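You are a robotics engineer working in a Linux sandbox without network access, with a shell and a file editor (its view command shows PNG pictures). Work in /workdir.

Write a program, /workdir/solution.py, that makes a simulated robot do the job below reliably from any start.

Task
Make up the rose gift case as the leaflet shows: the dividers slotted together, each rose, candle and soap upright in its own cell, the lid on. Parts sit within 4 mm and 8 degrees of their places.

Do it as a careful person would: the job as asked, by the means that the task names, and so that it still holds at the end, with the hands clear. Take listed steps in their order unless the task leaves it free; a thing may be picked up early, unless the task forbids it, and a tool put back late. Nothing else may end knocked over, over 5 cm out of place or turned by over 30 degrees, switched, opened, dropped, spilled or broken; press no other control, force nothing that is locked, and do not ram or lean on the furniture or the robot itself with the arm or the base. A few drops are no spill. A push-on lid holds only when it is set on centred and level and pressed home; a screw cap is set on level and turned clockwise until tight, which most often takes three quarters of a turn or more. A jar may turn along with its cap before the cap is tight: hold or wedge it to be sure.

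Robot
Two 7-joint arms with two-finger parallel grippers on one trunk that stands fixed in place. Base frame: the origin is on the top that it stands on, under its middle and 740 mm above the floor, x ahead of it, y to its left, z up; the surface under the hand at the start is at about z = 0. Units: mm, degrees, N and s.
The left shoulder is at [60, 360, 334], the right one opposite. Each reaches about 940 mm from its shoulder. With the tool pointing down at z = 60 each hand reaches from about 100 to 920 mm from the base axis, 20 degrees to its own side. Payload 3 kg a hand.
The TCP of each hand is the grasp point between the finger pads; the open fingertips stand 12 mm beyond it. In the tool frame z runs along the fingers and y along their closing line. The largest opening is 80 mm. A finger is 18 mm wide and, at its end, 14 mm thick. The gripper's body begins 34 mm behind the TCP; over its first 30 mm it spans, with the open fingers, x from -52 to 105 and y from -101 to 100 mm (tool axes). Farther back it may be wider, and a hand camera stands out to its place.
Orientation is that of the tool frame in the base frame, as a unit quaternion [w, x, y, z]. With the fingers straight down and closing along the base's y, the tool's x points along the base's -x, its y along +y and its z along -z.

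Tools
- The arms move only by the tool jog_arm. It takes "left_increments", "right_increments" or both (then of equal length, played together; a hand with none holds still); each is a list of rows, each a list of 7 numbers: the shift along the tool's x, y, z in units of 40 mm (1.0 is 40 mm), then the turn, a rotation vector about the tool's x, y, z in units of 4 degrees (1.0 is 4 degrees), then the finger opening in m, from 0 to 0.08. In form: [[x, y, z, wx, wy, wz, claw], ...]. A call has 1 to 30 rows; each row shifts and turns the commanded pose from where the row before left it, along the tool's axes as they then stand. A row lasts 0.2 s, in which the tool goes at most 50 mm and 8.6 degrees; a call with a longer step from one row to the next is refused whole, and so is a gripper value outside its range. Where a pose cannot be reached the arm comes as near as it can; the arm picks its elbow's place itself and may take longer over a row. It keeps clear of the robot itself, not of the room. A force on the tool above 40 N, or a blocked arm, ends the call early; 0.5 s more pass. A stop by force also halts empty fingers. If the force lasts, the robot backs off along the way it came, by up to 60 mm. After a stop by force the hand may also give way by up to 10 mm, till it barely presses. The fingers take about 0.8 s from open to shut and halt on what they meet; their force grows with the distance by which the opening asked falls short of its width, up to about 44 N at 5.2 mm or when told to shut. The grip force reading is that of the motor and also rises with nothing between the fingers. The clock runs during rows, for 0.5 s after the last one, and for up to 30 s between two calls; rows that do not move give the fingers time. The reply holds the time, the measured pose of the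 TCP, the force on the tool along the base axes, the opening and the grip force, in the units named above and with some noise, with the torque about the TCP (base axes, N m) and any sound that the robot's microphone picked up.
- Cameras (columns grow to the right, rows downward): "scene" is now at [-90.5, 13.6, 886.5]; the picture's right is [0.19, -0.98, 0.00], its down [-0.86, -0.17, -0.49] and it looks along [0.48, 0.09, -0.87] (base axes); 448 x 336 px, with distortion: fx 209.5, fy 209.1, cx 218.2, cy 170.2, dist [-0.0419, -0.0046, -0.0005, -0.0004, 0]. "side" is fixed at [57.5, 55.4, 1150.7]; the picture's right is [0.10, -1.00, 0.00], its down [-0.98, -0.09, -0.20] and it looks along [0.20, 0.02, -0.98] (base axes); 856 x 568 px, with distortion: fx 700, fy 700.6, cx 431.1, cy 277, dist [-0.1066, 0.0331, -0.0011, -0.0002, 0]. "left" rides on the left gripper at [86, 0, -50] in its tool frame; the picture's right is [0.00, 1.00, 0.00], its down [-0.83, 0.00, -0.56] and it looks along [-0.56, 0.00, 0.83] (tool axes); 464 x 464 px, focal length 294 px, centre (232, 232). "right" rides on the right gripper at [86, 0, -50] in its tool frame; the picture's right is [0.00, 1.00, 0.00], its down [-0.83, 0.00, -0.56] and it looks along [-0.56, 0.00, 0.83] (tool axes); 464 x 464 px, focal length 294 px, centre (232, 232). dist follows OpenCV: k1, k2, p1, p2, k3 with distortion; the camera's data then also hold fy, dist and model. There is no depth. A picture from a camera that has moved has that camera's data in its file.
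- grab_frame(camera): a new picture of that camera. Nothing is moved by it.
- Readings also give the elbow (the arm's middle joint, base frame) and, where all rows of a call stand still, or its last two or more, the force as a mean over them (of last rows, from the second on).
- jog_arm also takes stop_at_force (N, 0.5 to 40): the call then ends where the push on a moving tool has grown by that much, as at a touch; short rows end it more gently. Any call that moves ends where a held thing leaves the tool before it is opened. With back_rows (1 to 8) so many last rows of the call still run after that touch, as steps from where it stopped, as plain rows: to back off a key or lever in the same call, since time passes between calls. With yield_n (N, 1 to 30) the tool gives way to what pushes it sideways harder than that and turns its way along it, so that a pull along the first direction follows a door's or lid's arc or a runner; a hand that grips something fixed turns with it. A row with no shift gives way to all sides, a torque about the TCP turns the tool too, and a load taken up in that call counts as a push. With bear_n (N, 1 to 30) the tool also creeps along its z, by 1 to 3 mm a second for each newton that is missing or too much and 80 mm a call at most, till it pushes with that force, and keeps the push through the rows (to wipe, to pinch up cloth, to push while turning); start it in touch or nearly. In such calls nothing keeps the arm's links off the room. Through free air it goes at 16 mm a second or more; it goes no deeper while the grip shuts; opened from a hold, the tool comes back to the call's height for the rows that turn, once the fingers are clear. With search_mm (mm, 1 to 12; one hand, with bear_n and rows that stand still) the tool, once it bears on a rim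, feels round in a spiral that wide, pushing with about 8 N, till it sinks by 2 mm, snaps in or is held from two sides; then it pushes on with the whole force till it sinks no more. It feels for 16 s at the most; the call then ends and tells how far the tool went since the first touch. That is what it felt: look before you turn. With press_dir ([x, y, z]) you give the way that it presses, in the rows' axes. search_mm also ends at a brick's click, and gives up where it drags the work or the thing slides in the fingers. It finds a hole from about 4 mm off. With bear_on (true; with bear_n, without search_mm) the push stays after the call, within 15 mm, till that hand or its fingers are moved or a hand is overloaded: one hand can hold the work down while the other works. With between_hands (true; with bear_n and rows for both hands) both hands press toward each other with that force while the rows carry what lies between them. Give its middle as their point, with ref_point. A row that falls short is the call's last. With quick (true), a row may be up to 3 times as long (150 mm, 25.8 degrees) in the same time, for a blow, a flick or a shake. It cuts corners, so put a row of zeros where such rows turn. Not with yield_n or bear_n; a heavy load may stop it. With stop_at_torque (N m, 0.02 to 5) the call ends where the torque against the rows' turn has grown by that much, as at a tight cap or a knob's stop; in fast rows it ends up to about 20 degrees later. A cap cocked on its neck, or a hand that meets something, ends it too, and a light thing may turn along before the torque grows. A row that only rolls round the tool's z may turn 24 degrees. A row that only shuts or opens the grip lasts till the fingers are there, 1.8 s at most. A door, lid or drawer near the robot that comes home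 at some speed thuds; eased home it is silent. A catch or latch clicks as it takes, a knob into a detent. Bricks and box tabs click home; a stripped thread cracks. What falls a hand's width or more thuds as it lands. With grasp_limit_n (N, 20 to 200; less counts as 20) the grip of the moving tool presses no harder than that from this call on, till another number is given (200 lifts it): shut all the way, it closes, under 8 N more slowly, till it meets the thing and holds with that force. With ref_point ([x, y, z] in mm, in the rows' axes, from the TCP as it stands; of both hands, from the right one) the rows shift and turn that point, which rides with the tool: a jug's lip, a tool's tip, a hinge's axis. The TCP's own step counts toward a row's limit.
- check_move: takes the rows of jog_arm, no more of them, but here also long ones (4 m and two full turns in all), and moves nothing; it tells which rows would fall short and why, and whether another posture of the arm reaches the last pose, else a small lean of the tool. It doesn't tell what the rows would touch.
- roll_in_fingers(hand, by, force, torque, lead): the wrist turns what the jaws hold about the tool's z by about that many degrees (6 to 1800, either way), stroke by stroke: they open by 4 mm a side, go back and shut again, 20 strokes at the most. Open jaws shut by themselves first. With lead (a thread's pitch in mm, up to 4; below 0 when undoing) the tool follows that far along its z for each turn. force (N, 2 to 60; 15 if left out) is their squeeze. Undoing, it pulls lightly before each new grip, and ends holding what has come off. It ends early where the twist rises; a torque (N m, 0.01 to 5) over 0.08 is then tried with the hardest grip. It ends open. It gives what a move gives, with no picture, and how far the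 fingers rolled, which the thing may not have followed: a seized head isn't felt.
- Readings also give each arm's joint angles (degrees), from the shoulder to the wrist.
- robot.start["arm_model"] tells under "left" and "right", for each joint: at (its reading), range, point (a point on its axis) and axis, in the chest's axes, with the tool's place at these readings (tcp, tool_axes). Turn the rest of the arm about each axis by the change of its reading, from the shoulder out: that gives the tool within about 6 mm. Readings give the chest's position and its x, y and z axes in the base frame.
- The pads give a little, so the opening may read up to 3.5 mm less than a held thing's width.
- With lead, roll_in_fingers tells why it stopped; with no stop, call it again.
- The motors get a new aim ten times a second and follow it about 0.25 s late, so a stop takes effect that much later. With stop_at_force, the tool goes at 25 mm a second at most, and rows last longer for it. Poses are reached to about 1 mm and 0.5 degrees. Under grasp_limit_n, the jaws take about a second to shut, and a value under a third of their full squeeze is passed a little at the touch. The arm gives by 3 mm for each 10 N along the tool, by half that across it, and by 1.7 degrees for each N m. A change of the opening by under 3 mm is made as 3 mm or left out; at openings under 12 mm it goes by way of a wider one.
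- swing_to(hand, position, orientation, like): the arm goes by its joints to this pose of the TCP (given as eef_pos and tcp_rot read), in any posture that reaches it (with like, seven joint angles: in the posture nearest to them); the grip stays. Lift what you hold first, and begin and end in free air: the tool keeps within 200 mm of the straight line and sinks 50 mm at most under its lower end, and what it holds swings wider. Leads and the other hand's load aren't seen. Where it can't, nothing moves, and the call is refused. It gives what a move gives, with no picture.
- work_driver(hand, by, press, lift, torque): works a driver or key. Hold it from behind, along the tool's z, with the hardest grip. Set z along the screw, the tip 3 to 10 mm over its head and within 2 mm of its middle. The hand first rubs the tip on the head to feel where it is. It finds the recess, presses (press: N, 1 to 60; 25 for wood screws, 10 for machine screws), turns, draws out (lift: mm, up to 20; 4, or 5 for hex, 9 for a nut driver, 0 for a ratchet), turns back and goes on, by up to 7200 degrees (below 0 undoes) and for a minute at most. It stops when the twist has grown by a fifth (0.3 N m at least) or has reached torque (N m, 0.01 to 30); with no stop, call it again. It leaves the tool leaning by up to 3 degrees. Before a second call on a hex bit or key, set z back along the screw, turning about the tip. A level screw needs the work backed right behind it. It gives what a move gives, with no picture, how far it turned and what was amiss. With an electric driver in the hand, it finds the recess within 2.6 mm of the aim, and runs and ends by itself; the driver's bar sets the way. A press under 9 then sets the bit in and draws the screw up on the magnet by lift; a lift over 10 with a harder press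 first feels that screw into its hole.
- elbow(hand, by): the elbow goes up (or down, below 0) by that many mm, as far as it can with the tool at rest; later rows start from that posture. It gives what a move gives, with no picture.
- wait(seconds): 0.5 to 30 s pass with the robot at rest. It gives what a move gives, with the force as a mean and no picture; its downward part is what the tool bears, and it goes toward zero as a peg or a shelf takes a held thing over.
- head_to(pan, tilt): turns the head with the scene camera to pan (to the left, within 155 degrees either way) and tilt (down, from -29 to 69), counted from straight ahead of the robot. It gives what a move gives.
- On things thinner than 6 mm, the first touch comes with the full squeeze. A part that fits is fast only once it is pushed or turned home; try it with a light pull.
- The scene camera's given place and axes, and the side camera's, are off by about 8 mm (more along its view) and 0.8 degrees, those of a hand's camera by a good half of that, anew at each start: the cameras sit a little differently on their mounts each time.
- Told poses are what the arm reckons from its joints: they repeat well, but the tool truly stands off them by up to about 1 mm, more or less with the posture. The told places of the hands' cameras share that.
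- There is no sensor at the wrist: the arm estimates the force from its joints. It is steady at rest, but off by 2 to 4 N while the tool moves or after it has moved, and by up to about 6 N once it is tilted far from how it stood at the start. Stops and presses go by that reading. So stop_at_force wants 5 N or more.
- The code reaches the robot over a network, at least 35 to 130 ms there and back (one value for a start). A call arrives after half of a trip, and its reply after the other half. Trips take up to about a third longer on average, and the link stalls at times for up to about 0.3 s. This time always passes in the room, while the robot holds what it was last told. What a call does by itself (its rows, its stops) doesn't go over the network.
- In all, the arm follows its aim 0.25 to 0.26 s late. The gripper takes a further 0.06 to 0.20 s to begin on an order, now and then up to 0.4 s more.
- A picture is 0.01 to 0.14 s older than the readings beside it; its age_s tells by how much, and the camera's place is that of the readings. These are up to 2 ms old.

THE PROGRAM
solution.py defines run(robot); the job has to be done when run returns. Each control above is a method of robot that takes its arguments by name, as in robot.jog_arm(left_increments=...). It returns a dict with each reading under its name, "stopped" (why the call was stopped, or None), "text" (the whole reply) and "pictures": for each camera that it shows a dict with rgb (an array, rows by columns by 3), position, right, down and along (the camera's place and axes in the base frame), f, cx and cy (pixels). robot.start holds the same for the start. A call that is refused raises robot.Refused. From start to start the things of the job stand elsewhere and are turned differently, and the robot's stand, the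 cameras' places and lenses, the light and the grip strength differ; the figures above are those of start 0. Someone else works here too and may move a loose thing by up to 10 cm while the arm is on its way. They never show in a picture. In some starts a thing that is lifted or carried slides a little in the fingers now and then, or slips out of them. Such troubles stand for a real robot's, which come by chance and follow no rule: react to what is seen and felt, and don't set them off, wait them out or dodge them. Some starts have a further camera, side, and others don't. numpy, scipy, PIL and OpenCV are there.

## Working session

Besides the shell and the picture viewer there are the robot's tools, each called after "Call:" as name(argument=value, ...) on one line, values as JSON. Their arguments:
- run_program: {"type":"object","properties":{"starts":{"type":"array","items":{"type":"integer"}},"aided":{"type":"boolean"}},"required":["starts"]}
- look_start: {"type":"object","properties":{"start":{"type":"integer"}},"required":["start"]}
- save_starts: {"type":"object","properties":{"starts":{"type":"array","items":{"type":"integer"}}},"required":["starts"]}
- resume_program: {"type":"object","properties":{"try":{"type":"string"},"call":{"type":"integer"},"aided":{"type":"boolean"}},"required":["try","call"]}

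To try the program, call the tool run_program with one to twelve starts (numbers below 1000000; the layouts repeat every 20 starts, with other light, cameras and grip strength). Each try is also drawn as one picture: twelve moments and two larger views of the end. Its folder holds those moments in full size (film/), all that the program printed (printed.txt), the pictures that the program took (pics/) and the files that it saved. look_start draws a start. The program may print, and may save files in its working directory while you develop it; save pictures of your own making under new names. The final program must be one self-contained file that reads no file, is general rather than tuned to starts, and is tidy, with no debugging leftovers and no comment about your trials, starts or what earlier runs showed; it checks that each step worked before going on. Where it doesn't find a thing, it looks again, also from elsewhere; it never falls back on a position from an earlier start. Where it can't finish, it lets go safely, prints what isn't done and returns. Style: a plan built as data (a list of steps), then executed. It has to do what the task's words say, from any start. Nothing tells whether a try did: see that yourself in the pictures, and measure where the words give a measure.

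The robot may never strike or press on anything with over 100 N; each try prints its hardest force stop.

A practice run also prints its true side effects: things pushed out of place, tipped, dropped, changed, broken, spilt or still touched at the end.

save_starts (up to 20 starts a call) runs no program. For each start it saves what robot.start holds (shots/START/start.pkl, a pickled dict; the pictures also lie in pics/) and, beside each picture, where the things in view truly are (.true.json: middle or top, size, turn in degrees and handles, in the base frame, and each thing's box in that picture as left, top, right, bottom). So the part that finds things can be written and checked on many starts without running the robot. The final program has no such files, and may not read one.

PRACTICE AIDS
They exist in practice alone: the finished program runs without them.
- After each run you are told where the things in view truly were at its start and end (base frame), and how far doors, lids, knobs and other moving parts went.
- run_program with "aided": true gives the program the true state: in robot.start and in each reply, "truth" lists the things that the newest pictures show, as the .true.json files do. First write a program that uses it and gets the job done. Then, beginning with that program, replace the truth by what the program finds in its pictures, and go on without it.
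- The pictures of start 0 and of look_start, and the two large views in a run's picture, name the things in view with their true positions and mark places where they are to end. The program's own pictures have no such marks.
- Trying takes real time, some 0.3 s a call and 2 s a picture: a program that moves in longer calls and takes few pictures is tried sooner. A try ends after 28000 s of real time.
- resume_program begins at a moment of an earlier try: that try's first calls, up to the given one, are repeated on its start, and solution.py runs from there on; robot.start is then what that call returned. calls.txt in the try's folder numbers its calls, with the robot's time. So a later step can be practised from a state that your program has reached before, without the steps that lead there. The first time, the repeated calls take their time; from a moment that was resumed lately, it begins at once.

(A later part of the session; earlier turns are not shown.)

```bash
cd /workdir && wc -l src/*.py && cat build.sh && cat src/a_geom.py src/b_motion.py
```

```text
   265 src/a_geom.py
   388 src/b_motion.py
    73 src/c_parts.py
    74 src/collect.py
   495 src/d_vision.py
   295 src/e_scene.py
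   453 src/f_job.py
    27 src/probe.py
    53 src/z_dev.py
  2123 total
cd /workdir; cat src/a_geom.py src/b_motion.py src/c_parts.py src/d_vision.py src/e_scene.py src/f_job.py > final.py; cat final.py src/z_dev.py > solution.py; python3 -c "import ast;ast.parse(open('solution.py').read())"
"""Makes up the rose gift case with two arms, seeing through the cameras on their hands.

Lengths are in mm. Angles are in degrees unless a name or a comment says otherwise.
A pose is a 4 x 4 matrix in the base frame.
"""
from dataclasses import dataclass, replace
from itertools import product, repeat

import cv2
import numpy as np
from scipy.spatial import cKDTree
from scipy.spatial.transform import Rotation

UP = np.array([0.0, 0.0, 1.0])
CAMERA = np.array([86.0, 0.0, -50.0])  # in the tool's frame


class Trouble(Exception):
    """A step did not work out; it may be tried again after a new look."""


# ---------------------------------------------------------------- geometry

def turn(axis, degrees):
    """Rotation matrices about a coordinate axis (0, 1 or 2), for one angle or an array of them."""
    angle = np.radians(degrees)
    i, j = (axis + 1) % 3, (axis + 2) % 3
    rot = np.zeros(np.shape(angle) + (3, 3))
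    rot[..., axis, axis] = 1
    rot[..., i, i] = rot[..., j, j] = np.cos(angle)
    rot[..., j, i] = np.sin(angle)
    rot[..., i, j] = -np.sin(angle)
    return rot


def pose(position=(0, 0, 0), rot=np.eye(3)):
    result = np.eye(4)
    result[:3, :3], result[:3, 3] = rot, position
    return result


def small_pose(six):
    """A pose from a shift and a rotation vector in degrees."""
    return pose(six[:3], cv2.Rodrigues(np.radians(np.asarray(six[3:6], float)))[0])


def inverse(frame):
    return pose(-frame[:3, :3].T @ frame[:3, 3], frame[:3, :3].T)


def carry(frame, points):
    """Points given in a frame, as seen from outside it."""
    return np.asarray(points, float) @ frame[:3, :3].T + frame[:3, 3]


def shifted(frame, by):
    return pose(frame[:3, 3] + by, frame[:3, :3])


def rotation_vector(rot):
    return Rotation.from_matrix(rot).as_rotvec(degrees=True)


def difference(a, b):
    """The distance and the angle between two poses."""
    return norm(a[:3, 3] - b[:3, 3]), norm(rotation_vector(a[:3, :3].T @ b[:3, :3]))


def between(a, b, share):
    rot = small_pose([0, 0, 0, *share * rotation_vector(a[:3, :3].T @ b[:3, :3])])[:3, :3]
    return pose(a[:3, 3] + share * (b[:3, 3] - a[:3, 3]), a[:3, :3] @ rot)


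def norm(vectors):
    return np.sqrt(np.sum(np.square(vectors), axis=-1))


def unit(vectors):
    return vectors / np.maximum(norm(vectors), 1e-9)[..., None]


def bearing(vector):
    return np.degrees(np.arctan2(vector[1], vector[0]))


def yaw_of(frame):
    return bearing(frame[:3, 0])


def tilt_of(frame):
    return np.degrees(np.arccos(np.clip(frame[2, 2], -1, 1)))


def wrap(degrees, period=360):
    return (degrees + period / 2) % period - period / 2


def pointing_down(yaw, pitch=0.0):
    """The tool pointing down, its camera facing `yaw`; a pitch above 0 raises the camera's side."""
    return turn(2, yaw) @ np.diag([-1.0, 1.0, -1.0]) @ turn(1, pitch)


def facing(eye, target, yaw):
    """The tool's pose with its camera at `eye`, turned toward `yaw`, and `target` in sight clear of the fingers."""
    sight = unit(np.subtract(target, eye))
    across = turn(2, yaw)[:, 1]
    across = unit(across - (across @ sight) * sight)
    rot = np.c_[np.cross(across, sight), across, sight] @ turn(1, 24)
    return pose(eye - rot @ CAMERA, rot)


def line_points(start, end, spacing):
    return np.linspace(start, end, int(np.ceil(norm(np.subtract(end, start)) / spacing)) + 1)


def corners(half, z=0.0):
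    """The corners of a level rectangle, counter-clockwise."""
    return np.array([(half[0] * i, half[1] * j, z) for i, j in ((1, -1), (1, 1), (-1, 1), (-1, -1))], float)


def ring_points(half, z, spacing):
    ends = corners(half, z)
    return np.vstack([line_points(ends[k - 1], ends[k], spacing)[1:] for k in range(4)])


def sheet_points(half, z, spacing):
    xs, ys = (line_points([-h], [h], spacing)[:, 0] for h in half)
    return np.array([(x, y, z) for x in xs for y in ys])


def as_balls(points, radius=0.0):
    points = np.atleast_2d(points)
    return np.c_[points, np.broadcast_to(radius, len(points))]


def box_gaps(boxes, points):
    """The distance of each point from the nearest of some boxes, given by their opposite corners."""
    excess = np.abs(points[..., None, :] - boxes.mean(1)) - (boxes[:, 1] - boxes[:, 0]) / 2
    return (norm(np.maximum(excess, 0)) + np.minimum(excess.max(-1), 0)).min(-1)


def boxes_around(points, size=60.0):
    """Boxes of at most about that size that together hold some points."""
    cells = np.unique((points - points.min(0)) // size, axis=0, return_inverse=True)[1].ravel()
    return np.array([(points[cells == k].min(0), points[cells == k].max(0)) for k in range(cells.max() + 1)])


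def box_corners(boxes):
    picks = np.array(list(product((0, 1), repeat=3)))
    return np.asarray(boxes)[:, picks, np.arange(3)].reshape(-1, 3)


# ---------------------------------------------------------------- the shape of the robot

LINKS = [(0, 0, 0), (0, 0, -90), (0, 316, 90), (82.5, 0, 90), (-82.5, 384, -90), (0, 0, 90), (88, 0, 90)]
WRIST_TO_TCP = 207.0
LINK_BALLS = [  # link (0 is the foot, seen from the shoulder), middle in that link, radius
    (0, 0, 0, -314, 72), (0, 0, 0, -260, 63), (0, 0, 0, -205, 57), (0, -75, 0, -285, 75),
    (1, 0, -75, 0, 58), (1, 0, -30, 0, 60), (1, 0, -35, -65, 60), (1, 0, -10, -120, 58), (1, 0, 0, -165, 56),
    (2, 0, 0, 30, 60), (2, 0, 0, 75, 58), (2, 0, -65, 35, 60), (2, 0, -120, 10, 58), (2, 0, -170, 0, 56),
    (3, 0, 0, -100, 57), (3, 25, 20, -55, 55), (3, 82, 62, 0, 53), (3, 82, 20, 0, 53),
    (4, 0, 0, 20, 53), (4, 0, 0, 62, 53), (4, -45, 45, 25, 55), (4, -82, 95, 0, 57),
    (5, 0, 0, -225, 56), (5, 0, 35, -180, 48), (5, 0, 70, -130, 38), (5, 0, 85, -75, 40),
    (5, 0, 82, 0, 50), (5, 0, 35, 0, 48),
    (6, 0, 0, 10, 48), (6, 45, 10, 0, 48), (6, 88, 38, 0, 46), (6, 88, -10, 0, 46),
    (7, 0, 0, 75, 46),
]
BALL_LINK = np.array([ball[0] for ball in LINK_BALLS])
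BALL_MIDDLE = np.array([ball[1:4] for ball in LINK_BALLS], float)
BALL_RADIUS = np.array([ball[4] for ball in LINK_BALLS], float)
HAND_BOXES = np.array([  # body, camera and back plate, by opposite corners in the tool frame
    ((-24, -98, -50), (24, 98, -34)), ((-30, -102, -60), (30, 102, -42)), ((-33, -103, -135), (33, 103, -60)),
    ((33, -20, -105), (115, 20, -52)), ((-52, -25, -90), (-33, 25, -46))], float)
FINGERTIP = 12.0
MAST = as_balls(line_points((0, 0, 0), (-90, 0, 900), 60), 70)
COLUMNS = np.vstack([as_balls(line_points((60, y, 70), (60, y, 330), 45), 98) for y in (-360, 360)])  # barred to hands


def finger_boxes(opening):
    half = opening / 2
    one = np.array([((-9, half, -8), (9, half + 14, FINGERTIP)), ((-11, half + 3, -20), (11, half + 19, -8)),
                    ((-11, half + 8, -34), (11, half + 26, -20))], float)
    return np.vstack([one, np.sort(one * [1, -1, 1], axis=1)])


class Chain:
    """The kinematics of one arm. A posture is its seven joint readings."""

    def __init__(self, model, chest):
        self.sign = np.sign(model['axis'][0][2])
        self.shoulder = np.add(chest, model['point'][0])
        self.low, self.high = np.array(model['range'], float).T

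    def frames(self, postures):
        """Axes and origins of the foot, the seven links and the tool."""
        s = self.sign
        angles = np.atleast_2d(postures) * [s, 1, s, -1, s, -1, s] + [0, 0, 0, 0, 0, 180, 180]
        rots = [np.tile(np.eye(3), (len(angles), 1, 1))]
        origins = [np.tile(self.shoulder, (len(angles), 1))]
        for (across, along, twist), angle in zip(LINKS, angles.T):
            origins.append(origins[-1] + rots[-1] @ (turn(0, twist) @ [across, 0, along]))
            rots.append(rots[-1] @ turn(0, twist) @ turn(2, angle))
        origins.append(origins[-1] + WRIST_TO_TCP * rots[-1][:, :, 2])
        return np.stack(rots + rots[-1:], 1), np.stack(origins, 1)

    def tool(self, posture):
        rots, origins = self.frames(posture)
        return pose(origins[0, -1], rots[0, -1])

    def balls(self, rots, origins):
        return origins[:, BALL_LINK] + np.einsum('nbij,bj->nbi', rots[:, BALL_LINK], BALL_MIDDLE)

    def room_in_joints(self, postures):
        return np.minimum(postures - self.low, self.high - postures).min(-1)

    def postures(self, tool, step=5.0):
        """All postures that reach a pose, with the last joint taken in steps."""
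        s = self.sign
        last = np.arange(self.low[6] + 3, self.high[6] - 2, step)
        rot6 = tool[:3, :3] @ turn(2, -s * last - 180) @ turn(0, -90)
        wrist = tool[:3, 3] - WRIST_TO_TCP * tool[:3, 2] - LINKS[6][0] * rot6[:, :, 0]
        back6 = np.einsum('nji,nj->ni', rot6, self.shoulder - wrist)
        bend, upper, fore = LINKS[3][0], LINKS[2][1], LINKS[4][1]
        a, b = np.hypot(bend, upper), np.hypot(bend, fore)
        cosine = (a * a + b * b - norm(back6) ** 2) / (2 * a * b)
        q4 = np.degrees(np.arccos(np.clip(cosine, -1, 1)) - np.pi
                        - np.arctan2(bend, upper) - np.arctan2(bend, fore))
        back4 = turn(2, -q4) @ np.array([-bend, -upper, 0]) - [-bend, fore, 0]
        sine = back6[:, 2] / back4[:, 0]
        valid = (np.abs(cosine) < 1) & (np.abs(sine) < 1)
        first = np.degrees(np.arcsin(np.clip(sine, -1, 1)))
        found = []
        for q5, side in product((first, 180 - first), (1, -1)):
            q6 = np.degrees(np.arctan2(back4[:, 1], back4[:, 0] * np.cos(np.radians(q5)))
                            - np.arctan2(back6[:, 1], back6[:, 0]))
            forearm = turn(0, 90) @ turn(2, q4) @ turn(0, -90) @ turn(2, q5) @ turn(0, 90) @ turn(2, q6)
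            rot3 = rot6 @ forearm.transpose(0, 2, 1)
            q1 = np.degrees(np.arctan2(side * rot3[:, 1, 2], side * rot3[:, 0, 2]))
            q2 = np.degrees(side * np.arccos(np.clip(rot3[:, 2, 2], -1, 1)))
            q3 = np.degrees(np.arctan2(side * rot3[:, 2, 1], -side * rot3[:, 2, 0]))
            found.append(np.stack([s * q1, q2, s * q3, -q4, s * wrap(q5), wrap(110 - q6) + 70, last], 1)[valid])
        found = np.vstack(found)
        return found[self.room_in_joints(found) > 2]

    def follow(self, posture, tools):
        """The postures along a list of nearby poses, each by the least change; None if one is out of reach."""
        signs = np.array([self.sign, 1, self.sign, -1, self.sign, -1, self.sign])
        posture, result = np.array(posture, float), []
        for tool in tools:
            for _ in range(8):
                rots, origins = (each[0] for each in self.frames(posture))
                error = np.r_[(tool[:3, 3] - origins[-1]) / 300,
                              cv2.Rodrigues(tool[:3, :3] @ rots[-1].T)[0].ravel()]
                if norm(error) < 2e-3:
                    break
                axes = rots[1:8, :, 2] * signs[:, None]
                jacobian = np.c_[np.cross(axes, origins[-1] - origins[1:8]) / 300, axes].T
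                room = np.minimum(posture - self.low, self.high - posture)
                weighted = jacobian * np.clip(room / 15, 0.02, 1)
                change = weighted.T @ np.linalg.solve(weighted @ jacobian.T + 1e-4 * np.eye(6), error)
                posture = np.clip(posture + np.degrees(change), self.low + 1, self.high - 1)
            else:
                return None
            result.append(posture)
        return np.array(result)


# ---------------------------------------------------------------- moving an arm

ROW_SECONDS, ROW_SHIFT, ROW_TURN, ROWS_A_CALL = 0.2, 40.0, 4.0, 30
NO_BOXES, NO_BALLS = np.zeros((0, 2, 3)), np.zeros((0, 4))


class Stopped(Trouble):
    """The robot ended a move early."""


class Touched(Stopped):
    """The robot ended a move at a force."""


class Lost(Stopped):
    """What the hand held has slipped out of it."""


@dataclass
class Option:
    """One way to do something: poses to pass in straight moves, and how good that is."""
    score: float
    way: list
    thing: object = None  # what is picked up there,
    hold: np.ndarray = None  # the tool's pose in that thing's frame,
    spin: float = 0.0  # and by how much the thing is turned on its place
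    posture: np.ndarray = None


def best_first(options):
    return sorted(options, key=lambda option: -option.score)


class Clutter:
    """What an arm has to keep clear of: some points, and the sides of the box that it has to stay in."""

    def __init__(self, points, room):
        self.points, self.room = points, room
        self.tree = cKDTree(points)

    def gaps_to_room(self, points):
        return np.minimum(points - self.room[0], self.room[1] - points).min(-1)

    def gap_to_boxes(self, tool, boxes, enough=30.0):
        ends = carry(tool, box_corners(boxes))
        near = self.points[((self.points > ends.min(0) - enough) & (self.points < ends.max(0) + enough)).all(1)]
        return box_gaps(boxes, carry(inverse(tool), near)).min(initial=min(enough, self.gaps_to_room(ends).min()))

    def let_through(self, options, opening, gap):
        """Those options that leave the hand a gap, the best first; more room counts in their favour."""
        boxes, passed = np.vstack([HAND_BOXES, finger_boxes(opening)]), []
        for option in options:
            room = min(self.gap_to_boxes(tool, boxes) for tool in option.way)
            if room >= gap:
                passed.append(replace(option, score=option.score + 2 * min(room, 10)))
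        return best_first(passed)

    def gaps_to_balls(self, middles, radii):
        gaps = np.minimum(self.gaps_to_room(middles), self.tree.query(middles, distance_upper_bound=130)[0])
        return (gaps - radii).min(-1)


class Arm:
    """One arm with its hand: what it last read, where it is told to be, and how it gets elsewhere."""

    def __init__(self, robot, name):
        self.robot, self.name = robot, name
        self.chain = Chain(robot.start['arm_model'][name], robot.start['chest position'])
        self.side = np.sign(self.chain.shoulder[1])
        self.neighbour = NO_BALLS  # the other arm, where it rests
        self.load = NO_BOXES
        self.lens, self.cast = np.zeros(6), np.zeros(2)
        self.random = np.random.default_rng(0)
        self.read(robot.start)
        self.aim, self.opening = self.tool, min(self.width, 80.0)

    def read(self, reply):
        w, x, y, z = reply[self.name + '_tcp_rot']
        self.tool = pose(reply[self.name + '_eef_pos'], Rotation.from_quat([x, y, z, w]).as_matrix())
        self.posture = np.array(reply[self.name + '_joint angles'], float)
        self.width = reply[self.name + '_width']
        self.force = np.array(reply[self.name + '_force'], float)

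    def take_in(self, reply):
< truncated lines 364-369 >
...ped
            raise kind(f'the {self.name} arm {why}')

    def look(self):
        """A picture from the hand's camera, once the arm has come to rest."""
        self.read(self.robot.wait(seconds=0.5))
        return View(self.robot.grab_frame(camera=self.name)['pictures'][self.name], self)

    def boxes(self, opening=None):
        return np.vstack([HAND_BOXES, finger_boxes(self.width if opening is None else opening), self.load])

    def body(self):
        """The whole arm as balls, for the other one to keep clear of."""
        links = as_balls(self.chain.balls(*self.chain.frames(self.posture))[0], BALL_RADIUS)
        hand = [(0, -65, -75), (0, 0, -75), (0, 65, -75), (75, 0, -75), (0, -30, -20), (0, 30, -20)]
        return np.vstack([links, as_balls(carry(self.tool, hand), 55)])

    # ---- clearance

    def own_gaps(self, postures, clutter):
        """For each posture, the least gap of the links from anything and of the hand from the robot."""
        rots, origins = self.chain.frames(postures)
        middles = self.chain.balls(rots, origins)
        inner, outer, moving = BALL_LINK <= 2, BALL_LINK >= 5, BALL_LINK >= 2
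        gaps = (norm(middles[:, inner, None] - middles[:, None, outer])
                - BALL_RADIUS[inner, None] - BALL_RADIUS[outer]).min((1, 2))
        foreign = np.vstack([self.neighbour, MAST])
        gaps = np.minimum(gaps, (norm(middles[:, moving, None] - foreign[:, :3])
                                 - BALL_RADIUS[moving, None] - foreign[:, 3]).min((1, 2)) - 10)
        gaps = np.minimum(gaps, clutter.gaps_to_balls(middles[:, moving], BALL_RADIUS[moving]) - 5)
        foreign = np.vstack([foreign, COLUMNS])
        around = np.concatenate([middles[:, inner], np.tile(foreign[:, :3], (len(middles), 1, 1))], 1)
        local = np.einsum('nbi,nij->nbj', around - origins[:, -1:], rots[:, -1])
        hand = box_gaps(np.vstack([HAND_BOXES[1:], finger_boxes(80)[[0, 3]], self.load]), local)
        gaps = np.minimum(gaps, (hand - np.r_[BALL_RADIUS[inner], foreign[:, 3]]).min(1))
        forearm = np.einsum('nbi,nij->nbj', middles[:, BALL_LINK == 5] - origins[:, -1:], rots[:, -1])
        return np.minimum(gaps, (box_gaps(HAND_BOXES[2:4], forearm) - BALL_RADIUS[BALL_LINK == 5]).min(1) + 15)

    def ease(self, postures, clutter):
        """How comfortable each posture is, by its gaps and by the room left in the joints; under 0 is unfit."""
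        gaps, room = self.own_gaps(postures, clutter), self.chain.room_in_joints(postures)
        return np.minimum(np.minimum(gaps, 45), 3 * (room - 2))

    def is_clear(self, postures, clutter, margin):
        """Whether a way keeps a margin; near its ends it need not be wider than it is there."""
        own = self.own_gaps(postures, clutter)
        if own.min() < min(10, own[0] - 2, own[-1] - 2):
            return False
        rots, origins = self.chain.frames(postures)
        boxes = self.boxes()
        gaps = np.array([clutter.gap_to_boxes(pose(origin, rot), boxes)
                         for origin, rot in zip(origins[:, -1], rots[:, -1])])
        return gaps.min() >= min(margin, gaps[0] - 2, gaps[-1] - 2)

    # ---- straight moves

    def rows(self, goals, speed, turn_speed=38.0):
        """Rows of jog_arm from the present aim through some poses, slowing down at the last."""
        rows, at = [], self.aim
        for goal in goals:
            distance, angle = difference(at, goal)
            count = int(np.ceil(max(distance / speed, angle / turn_speed) / ROW_SECONDS + 1e-6))
            shares = list(np.arange(1, count + 1) / count)
            if goal is goals[-1] and max(distance / 10, angle / 3) > count:
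                shares.insert(-1, 1 - 0.2 / count)
            origin = at
            for share in shares:
                to = between(origin, goal, share)
                step = inverse(at) @ to
                rows.append([*step[:3, 3] / ROW_SHIFT, *rotation_vector(step[:3, :3]) / ROW_TURN,
                             self.opening / 1000])
                at = to
        return [[float(value) for value in row] for row in rows]

    def jog(self, rows, **options):
        for first in range(0, len(rows), ROWS_A_CALL):
            reply = self.robot.jog_arm(**{self.name + '_increments': rows[first:first + ROWS_A_CALL]}, **options)
            self.take_in(reply)

    def move(self, *goals, speed=120.0, **options):
        """Takes the tool through some poses in straight lines."""
        self.jog(self.rows(goals, speed), **options)
        distance, angle = difference(self.tool, goals[-1])
        self.aim = goals[-1]
        if distance > 6 or angle > 3:
            self.aim = self.tool
            raise Trouble(f'the {self.name} arm fell short by {distance:.0f} mm and {angle:.0f} degrees')

    def settle(self, goal, within=0.45):
        """Corrects the aim until the tool stands at a pose as exactly as it will."""
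        for _ in range(3):
            distance, angle = difference(self.tool, goal)
            if distance < within and angle < within / 2:
                break
            self.move(goal @ inverse(self.tool) @ self.aim, speed=40.0)

    def feel(self, by, force, speed=20.0):
        """Shifts the tool until it touches something; returns how much of the way was left."""
        goal = shifted(self.tool, by)
        try:
            self.move(shifted(self.aim, by), speed=speed, stop_at_force=force)
        except Touched:
            return (goal[:3, 3] - self.tool[:3, 3]) @ unit(by)
        return 0.0

    def can_move(self, *goals):
        rows = self.rows(goals, speed=2000.0, turn_speed=400.0)
        reply = self.robot.check_move(**{self.name + '_increments': rows})
        return 'fall short' not in reply['text']

    def grip(self, opening, **options):
        self.opening = float(np.clip(opening, 0, 80))
        self.jog([[0.0] * 6 + [self.opening / 1000]] * 2, **options)

    def trace(self, posture, goals):
        """The postures that straight moves through some poses would pass, or None."""
        tools, at = [], self.chain.tool(posture)
        for goal in goals:
            distance, angle = difference(at, goal)
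            count = int(max(distance / 25, angle / 8)) + 1
            tools += [between(at, goal, (k + 1) / count) for k in range(count)]
            at = goal
        return self.chain.follow(posture, tools)

    # ---- swings

    def joint_line(self, start, end):
        return np.linspace(start, end, int(np.abs(end - start).max() / 4) + 2)

    def route(self, goal, clutter, margin):
        """Postures to pass on the way to a posture, or None."""
        start = self.posture

        def clear(*stops):
            line = np.vstack([self.joint_line(a, b) for a, b in zip(stops, stops[1:])])
            return self.is_clear(line, clutter, margin)

        if clear(start, goal):
            return [goal]
        lifted = []
        for posture in (start, goal):
            way = self.trace(posture, [shifted(self.chain.tool(posture), 90 * UP)])
            lifted.append(posture if way is None else way[-1])
        if clear(start, *lifted, goal):
            return lifted + [goal]
        for spread in np.repeat([10, 20, 35, 50], 25):
            via = (lifted[0] + lifted[1]) / 2 + self.random.normal(0, spread, 7)
            via = np.clip(via, self.chain.low + 10, self.chain.high - 10)
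            if self.own_gaps(via, clutter)[0] > 25 and self.chain.tool(via)[2, 3] > 120:
                for stops in ([via], [lifted[0], via, lifted[1]]):
                    if clear(start, *stops, goal):
                        return stops + [goal]
        return None

    def swing(self, stops):
        """Goes through some postures, in pieces short enough to leave the robot no other way to choose.

        Returns whether the robot took them all."""
        for stop in stops:
            line = self.joint_line(self.posture, stop)
            points = self.chain.frames(line)[1][:, -1]
            first = 0
            while first < len(line) - 1 and np.abs(line[-1] - line[first]).max() > 1:
                last = first + 1
                while last < len(line) - 1 and last - first < 40 and self.is_direct(points[first:last + 2]):
                    last += 1
                if not self.swing_once(line[last]):
                    return False
                first = last
        return True

    @staticmethod
    def is_direct(points):
        chord = np.linspace(points[0], points[-1], len(points))
        return norm(points - chord).max() < 130 and points[:, 2].min() > chord[:, 2].min() - 25

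    def swing_once(self, posture):
        goal = self.chain.tool(posture)
        x, y, z, w = Rotation.from_matrix(goal[:3, :3]).as_quat()
        try:
            reply = self.robot.swing_to(hand=self.name, position=goal[:3, 3].tolist(), like=posture.tolist(),
                                        orientation=[float(w), float(x), float(y), float(z)])
        except self.robot.Refused:
            return False
        self.take_in(reply)
        self.aim = self.tool
        return True

    # ---- getting somewhere

    def stances(self, way, clutter):
        """Postures at the first of some poses from which straight moves get through the rest.

        Returns pairs of a score and a posture, the best first."""
        postures = self.chain.postures(way[-1])
        if not len(postures):
            return []
        ease = self.ease(postures, clutter)
        change = np.abs(postures - self.posture) @ [1, 1, 1, 1, 1, 1, 0.4]
        scores = np.where(ease > 0, ease - 0.03 * change - 0.04 * np.abs(postures[:, [2, 4]]).sum(1), -np.inf)
        found, tried = [], []
        for k in np.argsort(-scores):
            if len(tried) == 4 or not np.isfinite(scores[k]):
                break
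            if any(np.abs(postures[k] - other).max() < 25 for other in tried):
                continue
            tried.append(postures[k])
            back = self.trace(postures[k], way[::-1])
            least = -1 if back is None else self.ease(back, clutter).min()
            if least > 0:
                found.append((scores[k] + min(least - ease[k], 0) - max(20 - least, 0), back[-1]))
        return sorted(found, key=lambda pair: -pair[0])

    def glides(self, posture, way, clutter, margin):
        """Clear routes in straight moves from a posture to a way and through it: their ease and their stops."""
        here, goal = self.chain.tool(posture), way[0]
        heights = max(here[2, 3], goal[2, 3]) + np.array([0, 30, 70])
        leads = [[]] + [[shifted(end, (z - end[2, 3]) * UP) for end in (here, goal)] for z in heights]
        leads.append([self.clear_of_shoulder(between(here, goal, 0.5), heights[1])])
        present = self.ease(posture[None], clutter)[0]
        for lead in leads:
            there = self.trace(posture, lead + [goal])
            rest = None if there is None else self.trace(there[-1], way)
            if rest is not None and self.is_clear(np.vstack([posture, there]), clutter, margin):
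                on_the_way, at_the_end = self.ease(there, clutter).min(), self.ease(rest, clutter).min()
                yield at_the_end if on_the_way > present - 3 else min(on_the_way, at_the_end), lead

    def clear_of_shoulder(self, tool, z):
        """A pose moved to a height, and outward to where the arm is not folded."""
        outward = (tool[:3, 3] - self.chain.shoulder) * (1, 1, 0)
        return shifted(tool, unit(outward) * max(380 - norm(outward), 0) + (z - tool[2, 3]) * UP)

    def glide(self, way, clutter, margin, least):
        """Goes to the first pose of a way in straight moves, if that leaves the arm fit for the rest."""
        for ease, lead in self.glides(self.posture, way, clutter, margin):
            if ease >= least and self.can_move(*lead, *way):
                self.move(*lead, way[0], speed=130 if len(self.load) else 200)
                return True
        return False

    def reach(self, way, clutter, margin=15.0):
        """Goes to the first of some poses, in a posture from which the rest can follow in straight moves.

        Returns whether it found a way there."""
        for unfold in (True, False):
            distance, angle = difference(self.aim, way[0])
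            if len(self.load) or distance < 250 and angle < 50:
                if self.glide(way, clutter, margin, least=5 if len(self.load) else 18):
                    return True
            for _, posture in self.stances(way, clutter):
                stops = self.route(posture, clutter, margin)
                if stops and self.swing(stops) and (len(way) == 1 or self.can_move(*way)):
                    return True
            if self.glide(way, clutter, margin, least=1):
                return True
            if not (unfold and self.glide([self.clear_of_shoulder(self.aim, self.aim[2, 3] + 60)], clutter, 5, -10)):
                return False

    def reach_any(self, options, clutter):
        """Goes to the start of the first option that it finds a way to, and returns that option."""
        for option in options:
            if self.reach(option.way, clutter):
                return option
        raise Trouble(f'the {self.name} arm finds no way')

    def swerve(self, tool):
        """By how much a pose has the camera face away from straight out."""
        return wrap(bearing(-tool[:3, 0]) - bearing(tool[:3, 3] - self.chain.shoulder))

    def rank(self, options, clutter, count=5):
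        """The first few of some options that the arm can follow, scored anew, with the postures to begin in."""
        ranked = []
        for option in options:
            stances = self.stances(option.way, clutter)
            if stances:
                ranked.append(replace(option, score=option.score + stances[0][0], posture=stances[0][1]))
            if len(ranked) == count:
                break
        return best_first(ranked)

    def rank_onward(self, posture, options, clutter, count=4):
        """As `rank`, but favouring what straight moves from a posture lead to."""
        ranked = []
        for option in self.rank(options, clutter, count):
            ease = next(self.glides(posture, option.way, clutter, 10), (-1,))[0]
            ranked.append(replace(option, score=option.score + (ease if ease > 5 else -40)))
        return best_first(ranked)

    def go_look(self, eye, target, clutter, swerve):
        """A picture of a place from some point, with the hand turned about `swerve` from straight out; or None."""
        ahead = bearing(np.subtract(target, self.chain.shoulder)) + swerve
        options = [Option(-0.2 * abs(off) - 0.05 * abs(wrap(ahead + off - bearing(-self.tool[:3, 0]))),
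                          [facing(eye, target, ahead + off)]) for off in range(-180, 180, 30)]
        for option in self.rank(clutter.let_through(options, self.width, 18), clutter, count=3):
            if self.reach(option.way, clutter):
                return self.look()
        return None
```

```bash
cd /workdir && cat src/c_parts.py
```

```text
# ---------------------------------------------------------------- the parts
# Each part's frame stands in the middle of its foot, with x along its length.

MAT_TOP = 8.0
CASE_INSIDE, CASE_RIM, CASE_FOOT = (90.0, 81.0), (97.2, 88.2), (104.0, 95.0)
CASE_TOP, CASE_FLOOR = 31.0, 5.5
CELL = np.array([61.0, 55.0])
DIVIDERS = {'long divider': 93.0, 'short divider': 84.0}  # half lengths
DIVIDER_HEIGHT, DIVIDER_THICKNESS = 26.0, 3.0
DIVIDER_END = np.array([(-1.3, 0), (0, 3), (0, 23), (-1.3, 26)])  # the corners of an end, along and up
HOLDER_PLACE = 55.0  # a loose divider stands in two blocks, this far from its middle
LID_SIDES, LID_FRAME, LID_TOP = (103.0, 94.0), (101.7, 92.7), 57.0
KNOB_RADIUS, KNOB_TOP = 11.0, 80.0
LEAFLET_HALF, LEAFLET_TOP, LEAFLET_LEAN = 210.0, 265.0, 0.55
ROSE = [(0, 13.3), (11, 15.5), (22, 18.5), (30, 19.6), (36, 19.2), (40.5, 17.4), (43, 14)]
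PROFILES = {  # heights and radii of the round parts
    'red rose': np.array(ROSE), 'white rose': np.array(ROSE), 'candle': np.array([(0, 18.2), (38.5, 19.3)]),
    'soap': np.array([(0, 18.5), (2, 20.4), (26, 21.3), (33, 19.7), (38, 15.5)])}
WAIST = 20.0  # about half the height of each of them


def ground_near(z):
    """The height of a mat or of the table, whichever a foot that is seen at some height stands on."""
    return MAT_TOP if z > 4.5 else 0.0


def circle_points(radius, z, count):
    return carry(pose(z * UP), turn(2, np.arange(count) * 360 / count)[:, :, 0] * radius)


def surface_points(kind):
    """Points that cover a part closely enough for no finger to fit between them."""
    if kind in PROFILES:
        heights, radii = PROFILES[kind].T
        rings = [circle_points(np.interp(z, heights, radii), z, 14) for z in np.linspace(0, heights[-1], 6)]
        return np.vstack(rings + [circle_points(7, z, 4) for z in heights[[0, -1]]])
    if kind in DIVIDERS:
        return np.vstack([ring_points((DIVIDERS[kind], DIVIDER_THICKNESS / 2), z, 7)
                          for z in np.linspace(0, DIVIDER_HEIGHT, 3)])
    if kind == 'holder':
        return np.vstack([sheet_points((9, 7), 9, 7) + (x, 0, 0) for x in (-HOLDER_PLACE, HOLDER_PLACE)])
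    if kind == 'case':
        return np.vstack([ring_points(CASE_INSIDE, CASE_TOP, 7), ring_points(CASE_RIM, CASE_TOP, 7),
                          ring_points(CASE_FOOT, 14, 7), sheet_points(CASE_INSIDE, CASE_FLOOR, 12)])
    if kind == 'lid':
        return np.vstack([sheet_points(LID_SIDES, LID_TOP, 11), circle_points(KNOB_RADIUS, KNOB_TOP, 8)]
                         + [ring_points(LID_SIDES, z, 11) for z in np.linspace(0, LID_TOP, 6)])
    return np.vstack([line_points((z * LEAFLET_LEAN, -LEAFLET_HALF, z), (z * LEAFLET_LEAN, LEAFLET_HALF, z), 13)
                      for z in np.linspace(0, LEAFLET_TOP, 24)])


@dataclass(eq=False)
class Thing:
    kind: str
    frame: np.ndarray
    step: object = None  # the step for which it was set in the case

    def middle(self):
        height = WAIST if self.kind in PROFILES else DIVIDER_HEIGHT / 2 if self.kind in DIVIDERS else 0
        return carry(self.frame, height * UP)

    def points(self):
        return carry(self.frame, surface_points(self.kind))

    def solids(self):
        """Convex pieces, each given by points, that cover the thing."""
        if self.kind != 'case':
            return [self.points()]
        rings = [corners(CASE_INSIDE, CASE_FLOOR), corners(CASE_INSIDE, CASE_TOP), corners(CASE_RIM, CASE_TOP),
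                 corners(CASE_FOOT, 14), corners(CASE_FOOT, 0)]
        return [carry(self.frame, np.vstack([ring[[k - 1, k]] for ring in rings])) for k in range(4)]
```

```bash
cd /workdir && sed -n 1,270p src/d_vision.py
```

```text
# ---------------------------------------------------------------- pictures

TINTS = {  # 100 log(red / green) and 100 log(blue / green), which shade does not change
    'wood': (17, -27), 'mat': (21, -16), 'wax': (4, -14), 'white': (0, -2), 'slate': (-3, 10),
    'purple': (23, 43), 'red': (70, 10), 'green': (-30, -45), 'gold': (25, -60)}
BODY_TINTS = {'red rose': ('red',), 'white rose': ('white', 'wax'), 'candle': ('wax', 'white'), 'soap': ('purple',)}
FOOT_TINTS = {'red rose': ('green',), 'white rose': ('green',), 'candle': ('gold',), 'soap': ()}


def blurred(picture):
    return cv2.GaussianBlur(picture['rgb'].astype(np.float32), (0, 0), 0.7)


def tint_of(rgb):
    return 100 * np.log((rgb[..., ::2] + 4) / (rgb[..., 1:2] + 4))


def sample(image, pixels):
    """The values of an image at some pixels, 0 outside it."""
    grid = np.ascontiguousarray(pixels, np.float32)
    grid = grid.reshape(len(grid), -1, 2)
    return cv2.remap(image, grid, None, cv2.INTER_LINEAR).reshape(pixels.shape[:-1] + image.shape[2:])


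class View:
    """A picture from the camera on a hand."""

    def __init__(self, picture, arm):
        self.arm, self.tool, self.width = arm, arm.tool, arm.width
        self.told = pose(picture['position'], np.array([picture[axis] for axis in ('right', 'down', 'along')]).T)
        self.focal, self.centre = picture['f'], np.array([picture['cx'], picture['cy']]) - 0.5
        self.rgb = blurred(picture)
        self.blue = self.rgb[..., 2].copy()
        self.gold = 30 * (np.sqrt(self.rgb[..., 1] + 4) - np.sqrt(self.blue + 4))
        self.tint = tint_of(self.rgb)
        self.refresh()

    def refresh(self):
        """Applies what is known of the camera's true place and colour cast."""
        self.camera = self.told @ small_pose(self.arm.lens)
        self.eye = self.camera[:3, 3]
        gaps = norm(self.tint[..., None, :] - np.float32(self.arm.cast + np.array(list(TINTS.values()))))
        self.labels = gaps.argmin(-1).astype(np.uint8)
        fingers = self.covered([carry(self.tool, box_corners([box])) for box in finger_boxes(self.width)], 8)
        self.free = 1 - fingers

    def align(self, seen, true):
        """Shifts the camera so that what it shows at one pose comes to lie at another."""
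        self.camera = true @ inverse(seen) @ self.camera
        self.eye = self.camera[:3, 3]

    def pixels(self, points):
        """Pixels of points that are given in the camera's frame."""
        return self.centre + self.focal * points[..., :2] / np.maximum(points[..., 2:], 1.0)

    def project(self, points):
        return self.pixels(carry(inverse(self.camera), points))

    def covered(self, solids, margin):
        """The pixels that some convex solids, given by their points, cover."""
        mask = np.zeros(self.blue.shape, np.uint8)
        for solid in solids:
            hull = cv2.convexHull(self.project(solid).clip(-4000, 4000).astype(np.int32))
            cv2.fillConvexPoly(mask, hull, 1)
            cv2.polylines(mask, [hull], True, 1, 2 * margin + 1)
        return mask.astype(np.float32)

    def clear_of(self, solids):
        """The pixels that show neither the fingers nor some solids."""
        return self.free * (1 - self.covered(solids, 2))

    def mask(self, *tints):
        return np.float32([name in tints for name in TINTS])[self.labels]

    def shows(self, points):
        points = np.atleast_2d(points)
        return (sample(self.free, self.project(points)) > 0.99) & self.overlooks(points)

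    def overlooks(self, points):
        """Whether some points are near enough, or seen steeply enough, to tell what stands there."""
        sights = self.eye - points
        return norm(sights[..., :2]) < np.maximum(1.15 * sights[..., 2], 250)


def colour_cast(views):
    """How far a camera shifts the tints, judged by the table top."""
    tints, cast = np.vstack([view.tint[::4, ::4].reshape(-1, 2) for view in views]), np.zeros(2)
    for _ in range(6):
        offsets = np.vstack([tints - TINTS['wood'], tints - TINTS['mat']])
        cast = np.median(offsets[norm(offsets - cast) < 6], axis=0)
    return cast


class Chart:
    """A grid over the table, onto which pictures are laid."""

    def __init__(self, step, low=(90.0, -800.0), high=(720.0, 800.0)):
        self.step = step
        self.places = np.stack(np.meshgrid(*(np.arange(a, b, step) for a, b in zip(low, high)), indexing='ij'), -1)

    def lay(self, views, image_of, z, hidden=()):
        """The mean of some images over a level plane, and where any of them shows it past some solids."""
        points = np.dstack([self.places, np.full(self.places.shape[:2], z)])
        total, count = np.zeros((2,) + points.shape[:2], np.float32)
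        for view in views:
            pixels = view.project(points)
            weight = sample(view.clear_of(hidden), pixels) * view.overlooks(points)
            total += weight * sample(image_of(view), pixels)
            count += weight
        return total / np.maximum(count, 1e-3), np.minimum(count, 1)

    def mean_over(self, layer, points):
        """For each place, the mean of a layer over some points laid out around that place."""
        cells = np.round(points[:, :2] / self.step).astype(int)
        reach = np.abs(cells).max(0)
        kernel = np.zeros(2 * reach + 1, np.float32)
        np.add.at(kernel, tuple((cells + reach).T), 1 / len(points))
        return cv2.filter2D(layer, -1, kernel, borderType=cv2.BORDER_CONSTANT)

    def best_places(self, rate, yaws, count=1, apart=25.0):
        """The level frames that rate highest, with their ratings; `rate` gives a layer for each rotation."""
        ratings = np.array([rate(turn(2, yaw)) for yaw in yaws])
        best, found = ratings.max(0), []
        for _ in range(count):
            cell = np.unravel_index(best.argmax(), best.shape)
            found.append((best[cell], pose([*self.places[cell], 0], turn(2, yaws[ratings[:, *cell].argmax()]))))
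            best[norm(self.places - self.places[cell]) < apart] = -np.inf
        return found


# ---------------------------------------------------------------- fitting parts with straight edges

def make_marks(points, along, outward, ridge=0.0):
    """Points on an edge of a part, each with the edge's direction and the way to its darker side.

    With a width as `ridge` they lie on a bright line instead."""
    points = np.atleast_2d(points)
    return np.c_[points, np.tile([*along, *outward, ridge], (len(points), 1))]


def rectangle_marks(half, z, sign=1, ridge=0.0):
    ends = corners(half, z)
    return np.vstack([make_marks(line_points(a, b, 4)[2:-2], unit(b - a), sign * np.cross(unit(b - a), UP), ridge)
                      for a, b in zip(np.roll(ends, 1, axis=0), ends)])


def match_marks(view, image, free, seen, marks, reach):
    """Searches an image across each mark; `seen` is the part's pose in the camera's frame.

    Returns which marks are in sight, which of them were found, where, and their normals."""
    points, along, outward, ridge = np.split(marks, [3, 6, 9], axis=1)
    local = carry(seen, points)
    pixels = view.pixels(local)
    normals = unit(view.pixels(carry(seen, points + 0.5 * along)) - pixels)[:, ::-1] * [1, -1]
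    normals[np.sum((view.pixels(carry(seen, points + 0.5 * outward)) - pixels) * normals, 1) < 0] *= -1
    offsets = np.arange(-reach, reach + 0.1, 0.25)

    def profile(shift):
        return sample(image, pixels[:, None] + (offsets + shift)[..., None] * normals[:, None])

    half = np.maximum(ridge * view.focal / np.maximum(local[:, 2:], 30) / 2, 1.0)
    crest = (profile(1 - half) + profile(half - 1) - profile(-1 - half) - profile(half + 1)) / 2
    strength = np.where(ridge > 0, crest, profile(-1.0) - profile(1.0))
    best = strength.argmax(1)
    middle = np.clip(best, 1, len(offsets) - 2)
    before, peak, after = (strength[np.arange(len(best)), middle + k] for k in (-1, 0, 1))
    shifts = offsets[middle] + 0.125 * (before - after) / np.minimum(before - 2 * peak + after, -1e-6)
    shown = (local[:, 2] > 20) & (sample(free, pixels + np.array([-4, 4])[:, None, None] * normals).min(0) > 0.99)
    return shown, shown & (best == middle) & (peak > 6), pixels + shifts[:, None] * normals, normals


@dataclass
class Fit:
    values: np.ndarray
    shown: np.ndarray  # for each view and mark, whether the mark is in sight
    met: np.ndarray  # and whether it lies on an edge

    def shares(self):
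        return self.met.sum(1) / np.maximum(self.shown.sum(1), 1)


def fit_marks(views, channel, marks, seen, spread, reaches, hidden=()):
    """Fits some values, which start at 0 and may be off by `spread`, so that marks lie on the edges seen.

    `seen(values, view)` is the part's pose in that view's camera frame."""
    values, spread = np.zeros(len(spread)), np.array(spread, float)
    frees = [view.clear_of(hidden) for view in views]

    def errors(x):
        return [np.sum((view.pixels(carry(seen(x, view), marks[:, :3])) - pixels) * normals, 1)
                for view, (_, _, pixels, normals) in zip(views, matches)]

    for reach in reaches:
        matches = [match_marks(view, getattr(view, channel), free, seen(values, view), marks, reach)
                   for view, free in zip(views, frees)]
        used = np.concatenate([match[1] for match in matches])
        for _ in range(4):
            error = np.concatenate(errors(values))
            slopes = np.array([np.concatenate(errors(values + 0.01 * axis)) - error
                               for axis in np.eye(len(values))]) / 0.01
            weighted = slopes * used / (1 + (error / (0.25 * reach + 0.2)) ** 2)
            values = values - np.linalg.solve(weighted @ slopes.T + np.diag(spread ** -2.0),
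                                              weighted @ error + values * spread ** -2.0)
    return Fit(values, np.array([match[0] for match in matches]),
               np.array([match[1] for match in matches]) & (np.abs(errors(values)) < 1.5))


def level_change(values):
    """A pose from a shift in x and y and a turn about z."""
    return pose([values[0], values[1], 0], turn(2, values[2]))


CASE_MARKS = np.vstack([rectangle_marks(CASE_RIM, CASE_TOP), rectangle_marks(CASE_INSIDE, CASE_TOP, -1)])
LID_MARKS = np.vstack([rectangle_marks(LID_FRAME, z, ridge=2.5) for z in (3.2, LID_TOP - 1.8)])


def spot_case(views):
    """Where the case about is, by its white rim."""
    chart = Chart(3.0)
    blue, _ = chart.lay(views, lambda view: view.blue / (cv2.blur(view.blue, (41, 41)) + 10), CASE_TOP)
    inside, rim, outside = (ring_points(np.add(CASE_INSIDE, grown), 0, 2) for grown in (-9, 3.5, 13))

    def rate(rot):
        return 3 * chart.mean_over(blue, rim @ rot.T) - chart.mean_over(blue, np.vstack([inside, outside, outside])
                                                                         @ rot.T) * 3

    return chart.best_places(rate, np.arange(0, 180, 3))[0][1]


def both_ways(frame):
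    """A frame and the same turned by a quarter, as a rough look may mistake a box's length for its width."""
    return [frame, frame @ pose(rot=turn(2, 90))]


def fit_level(views, marks, frame, spread, reaches, hidden=()):
    """Shifts and turns a part in its own plane until its marks lie on the edges seen."""
    fit = fit_marks(views, 'blue', marks, lambda x, view: inverse(view.camera) @ frame @ level_change(x),
                    spread, reaches, hidden)
    return frame @ level_change(fit.values), fit


def fit_free(views, channel, marks, frame, spread, reaches, hidden=()):
    """As `fit_level`, but in all six ways that a part can move."""
    fit = fit_marks(views, channel, marks, lambda x, view: inverse(view.camera) @ frame @ small_pose(x),
                    spread, reaches, hidden)
    return frame @ small_pose(fit.values), fit


def best_fit(results):
    """Of some results that each end in a fit, the one with the most marks met."""
    return max(results, key=lambda result: result[-1].met.sum())


def fit_lens(views, frame):
    """Fits the case's place together with the error of the camera's mounting."""
    lens = views[0].arm.lens

    def seen(x, view):
        return inverse(view.told @ small_pose(lens + x[3:])) @ frame @ level_change(x)

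    fit = fit_marks(views, 'blue', CASE_MARKS, seen, [20, 20, 10, 6, 6, 10, 1, 1, 1], (14, 10, 7, 5, 3, 2, 2))
    return frame @ level_change(fit.values), lens + fit.values[3:], fit


def spot_leaflet(views):
    """Where the leaflet's foot is, by its edge against the table."""
    chart = Chart(4.0, high=(760.0, 800.0))
    paper, seen = chart.lay(views, lambda view: view.mask('white', 'wax', 'slate'), 0)
```

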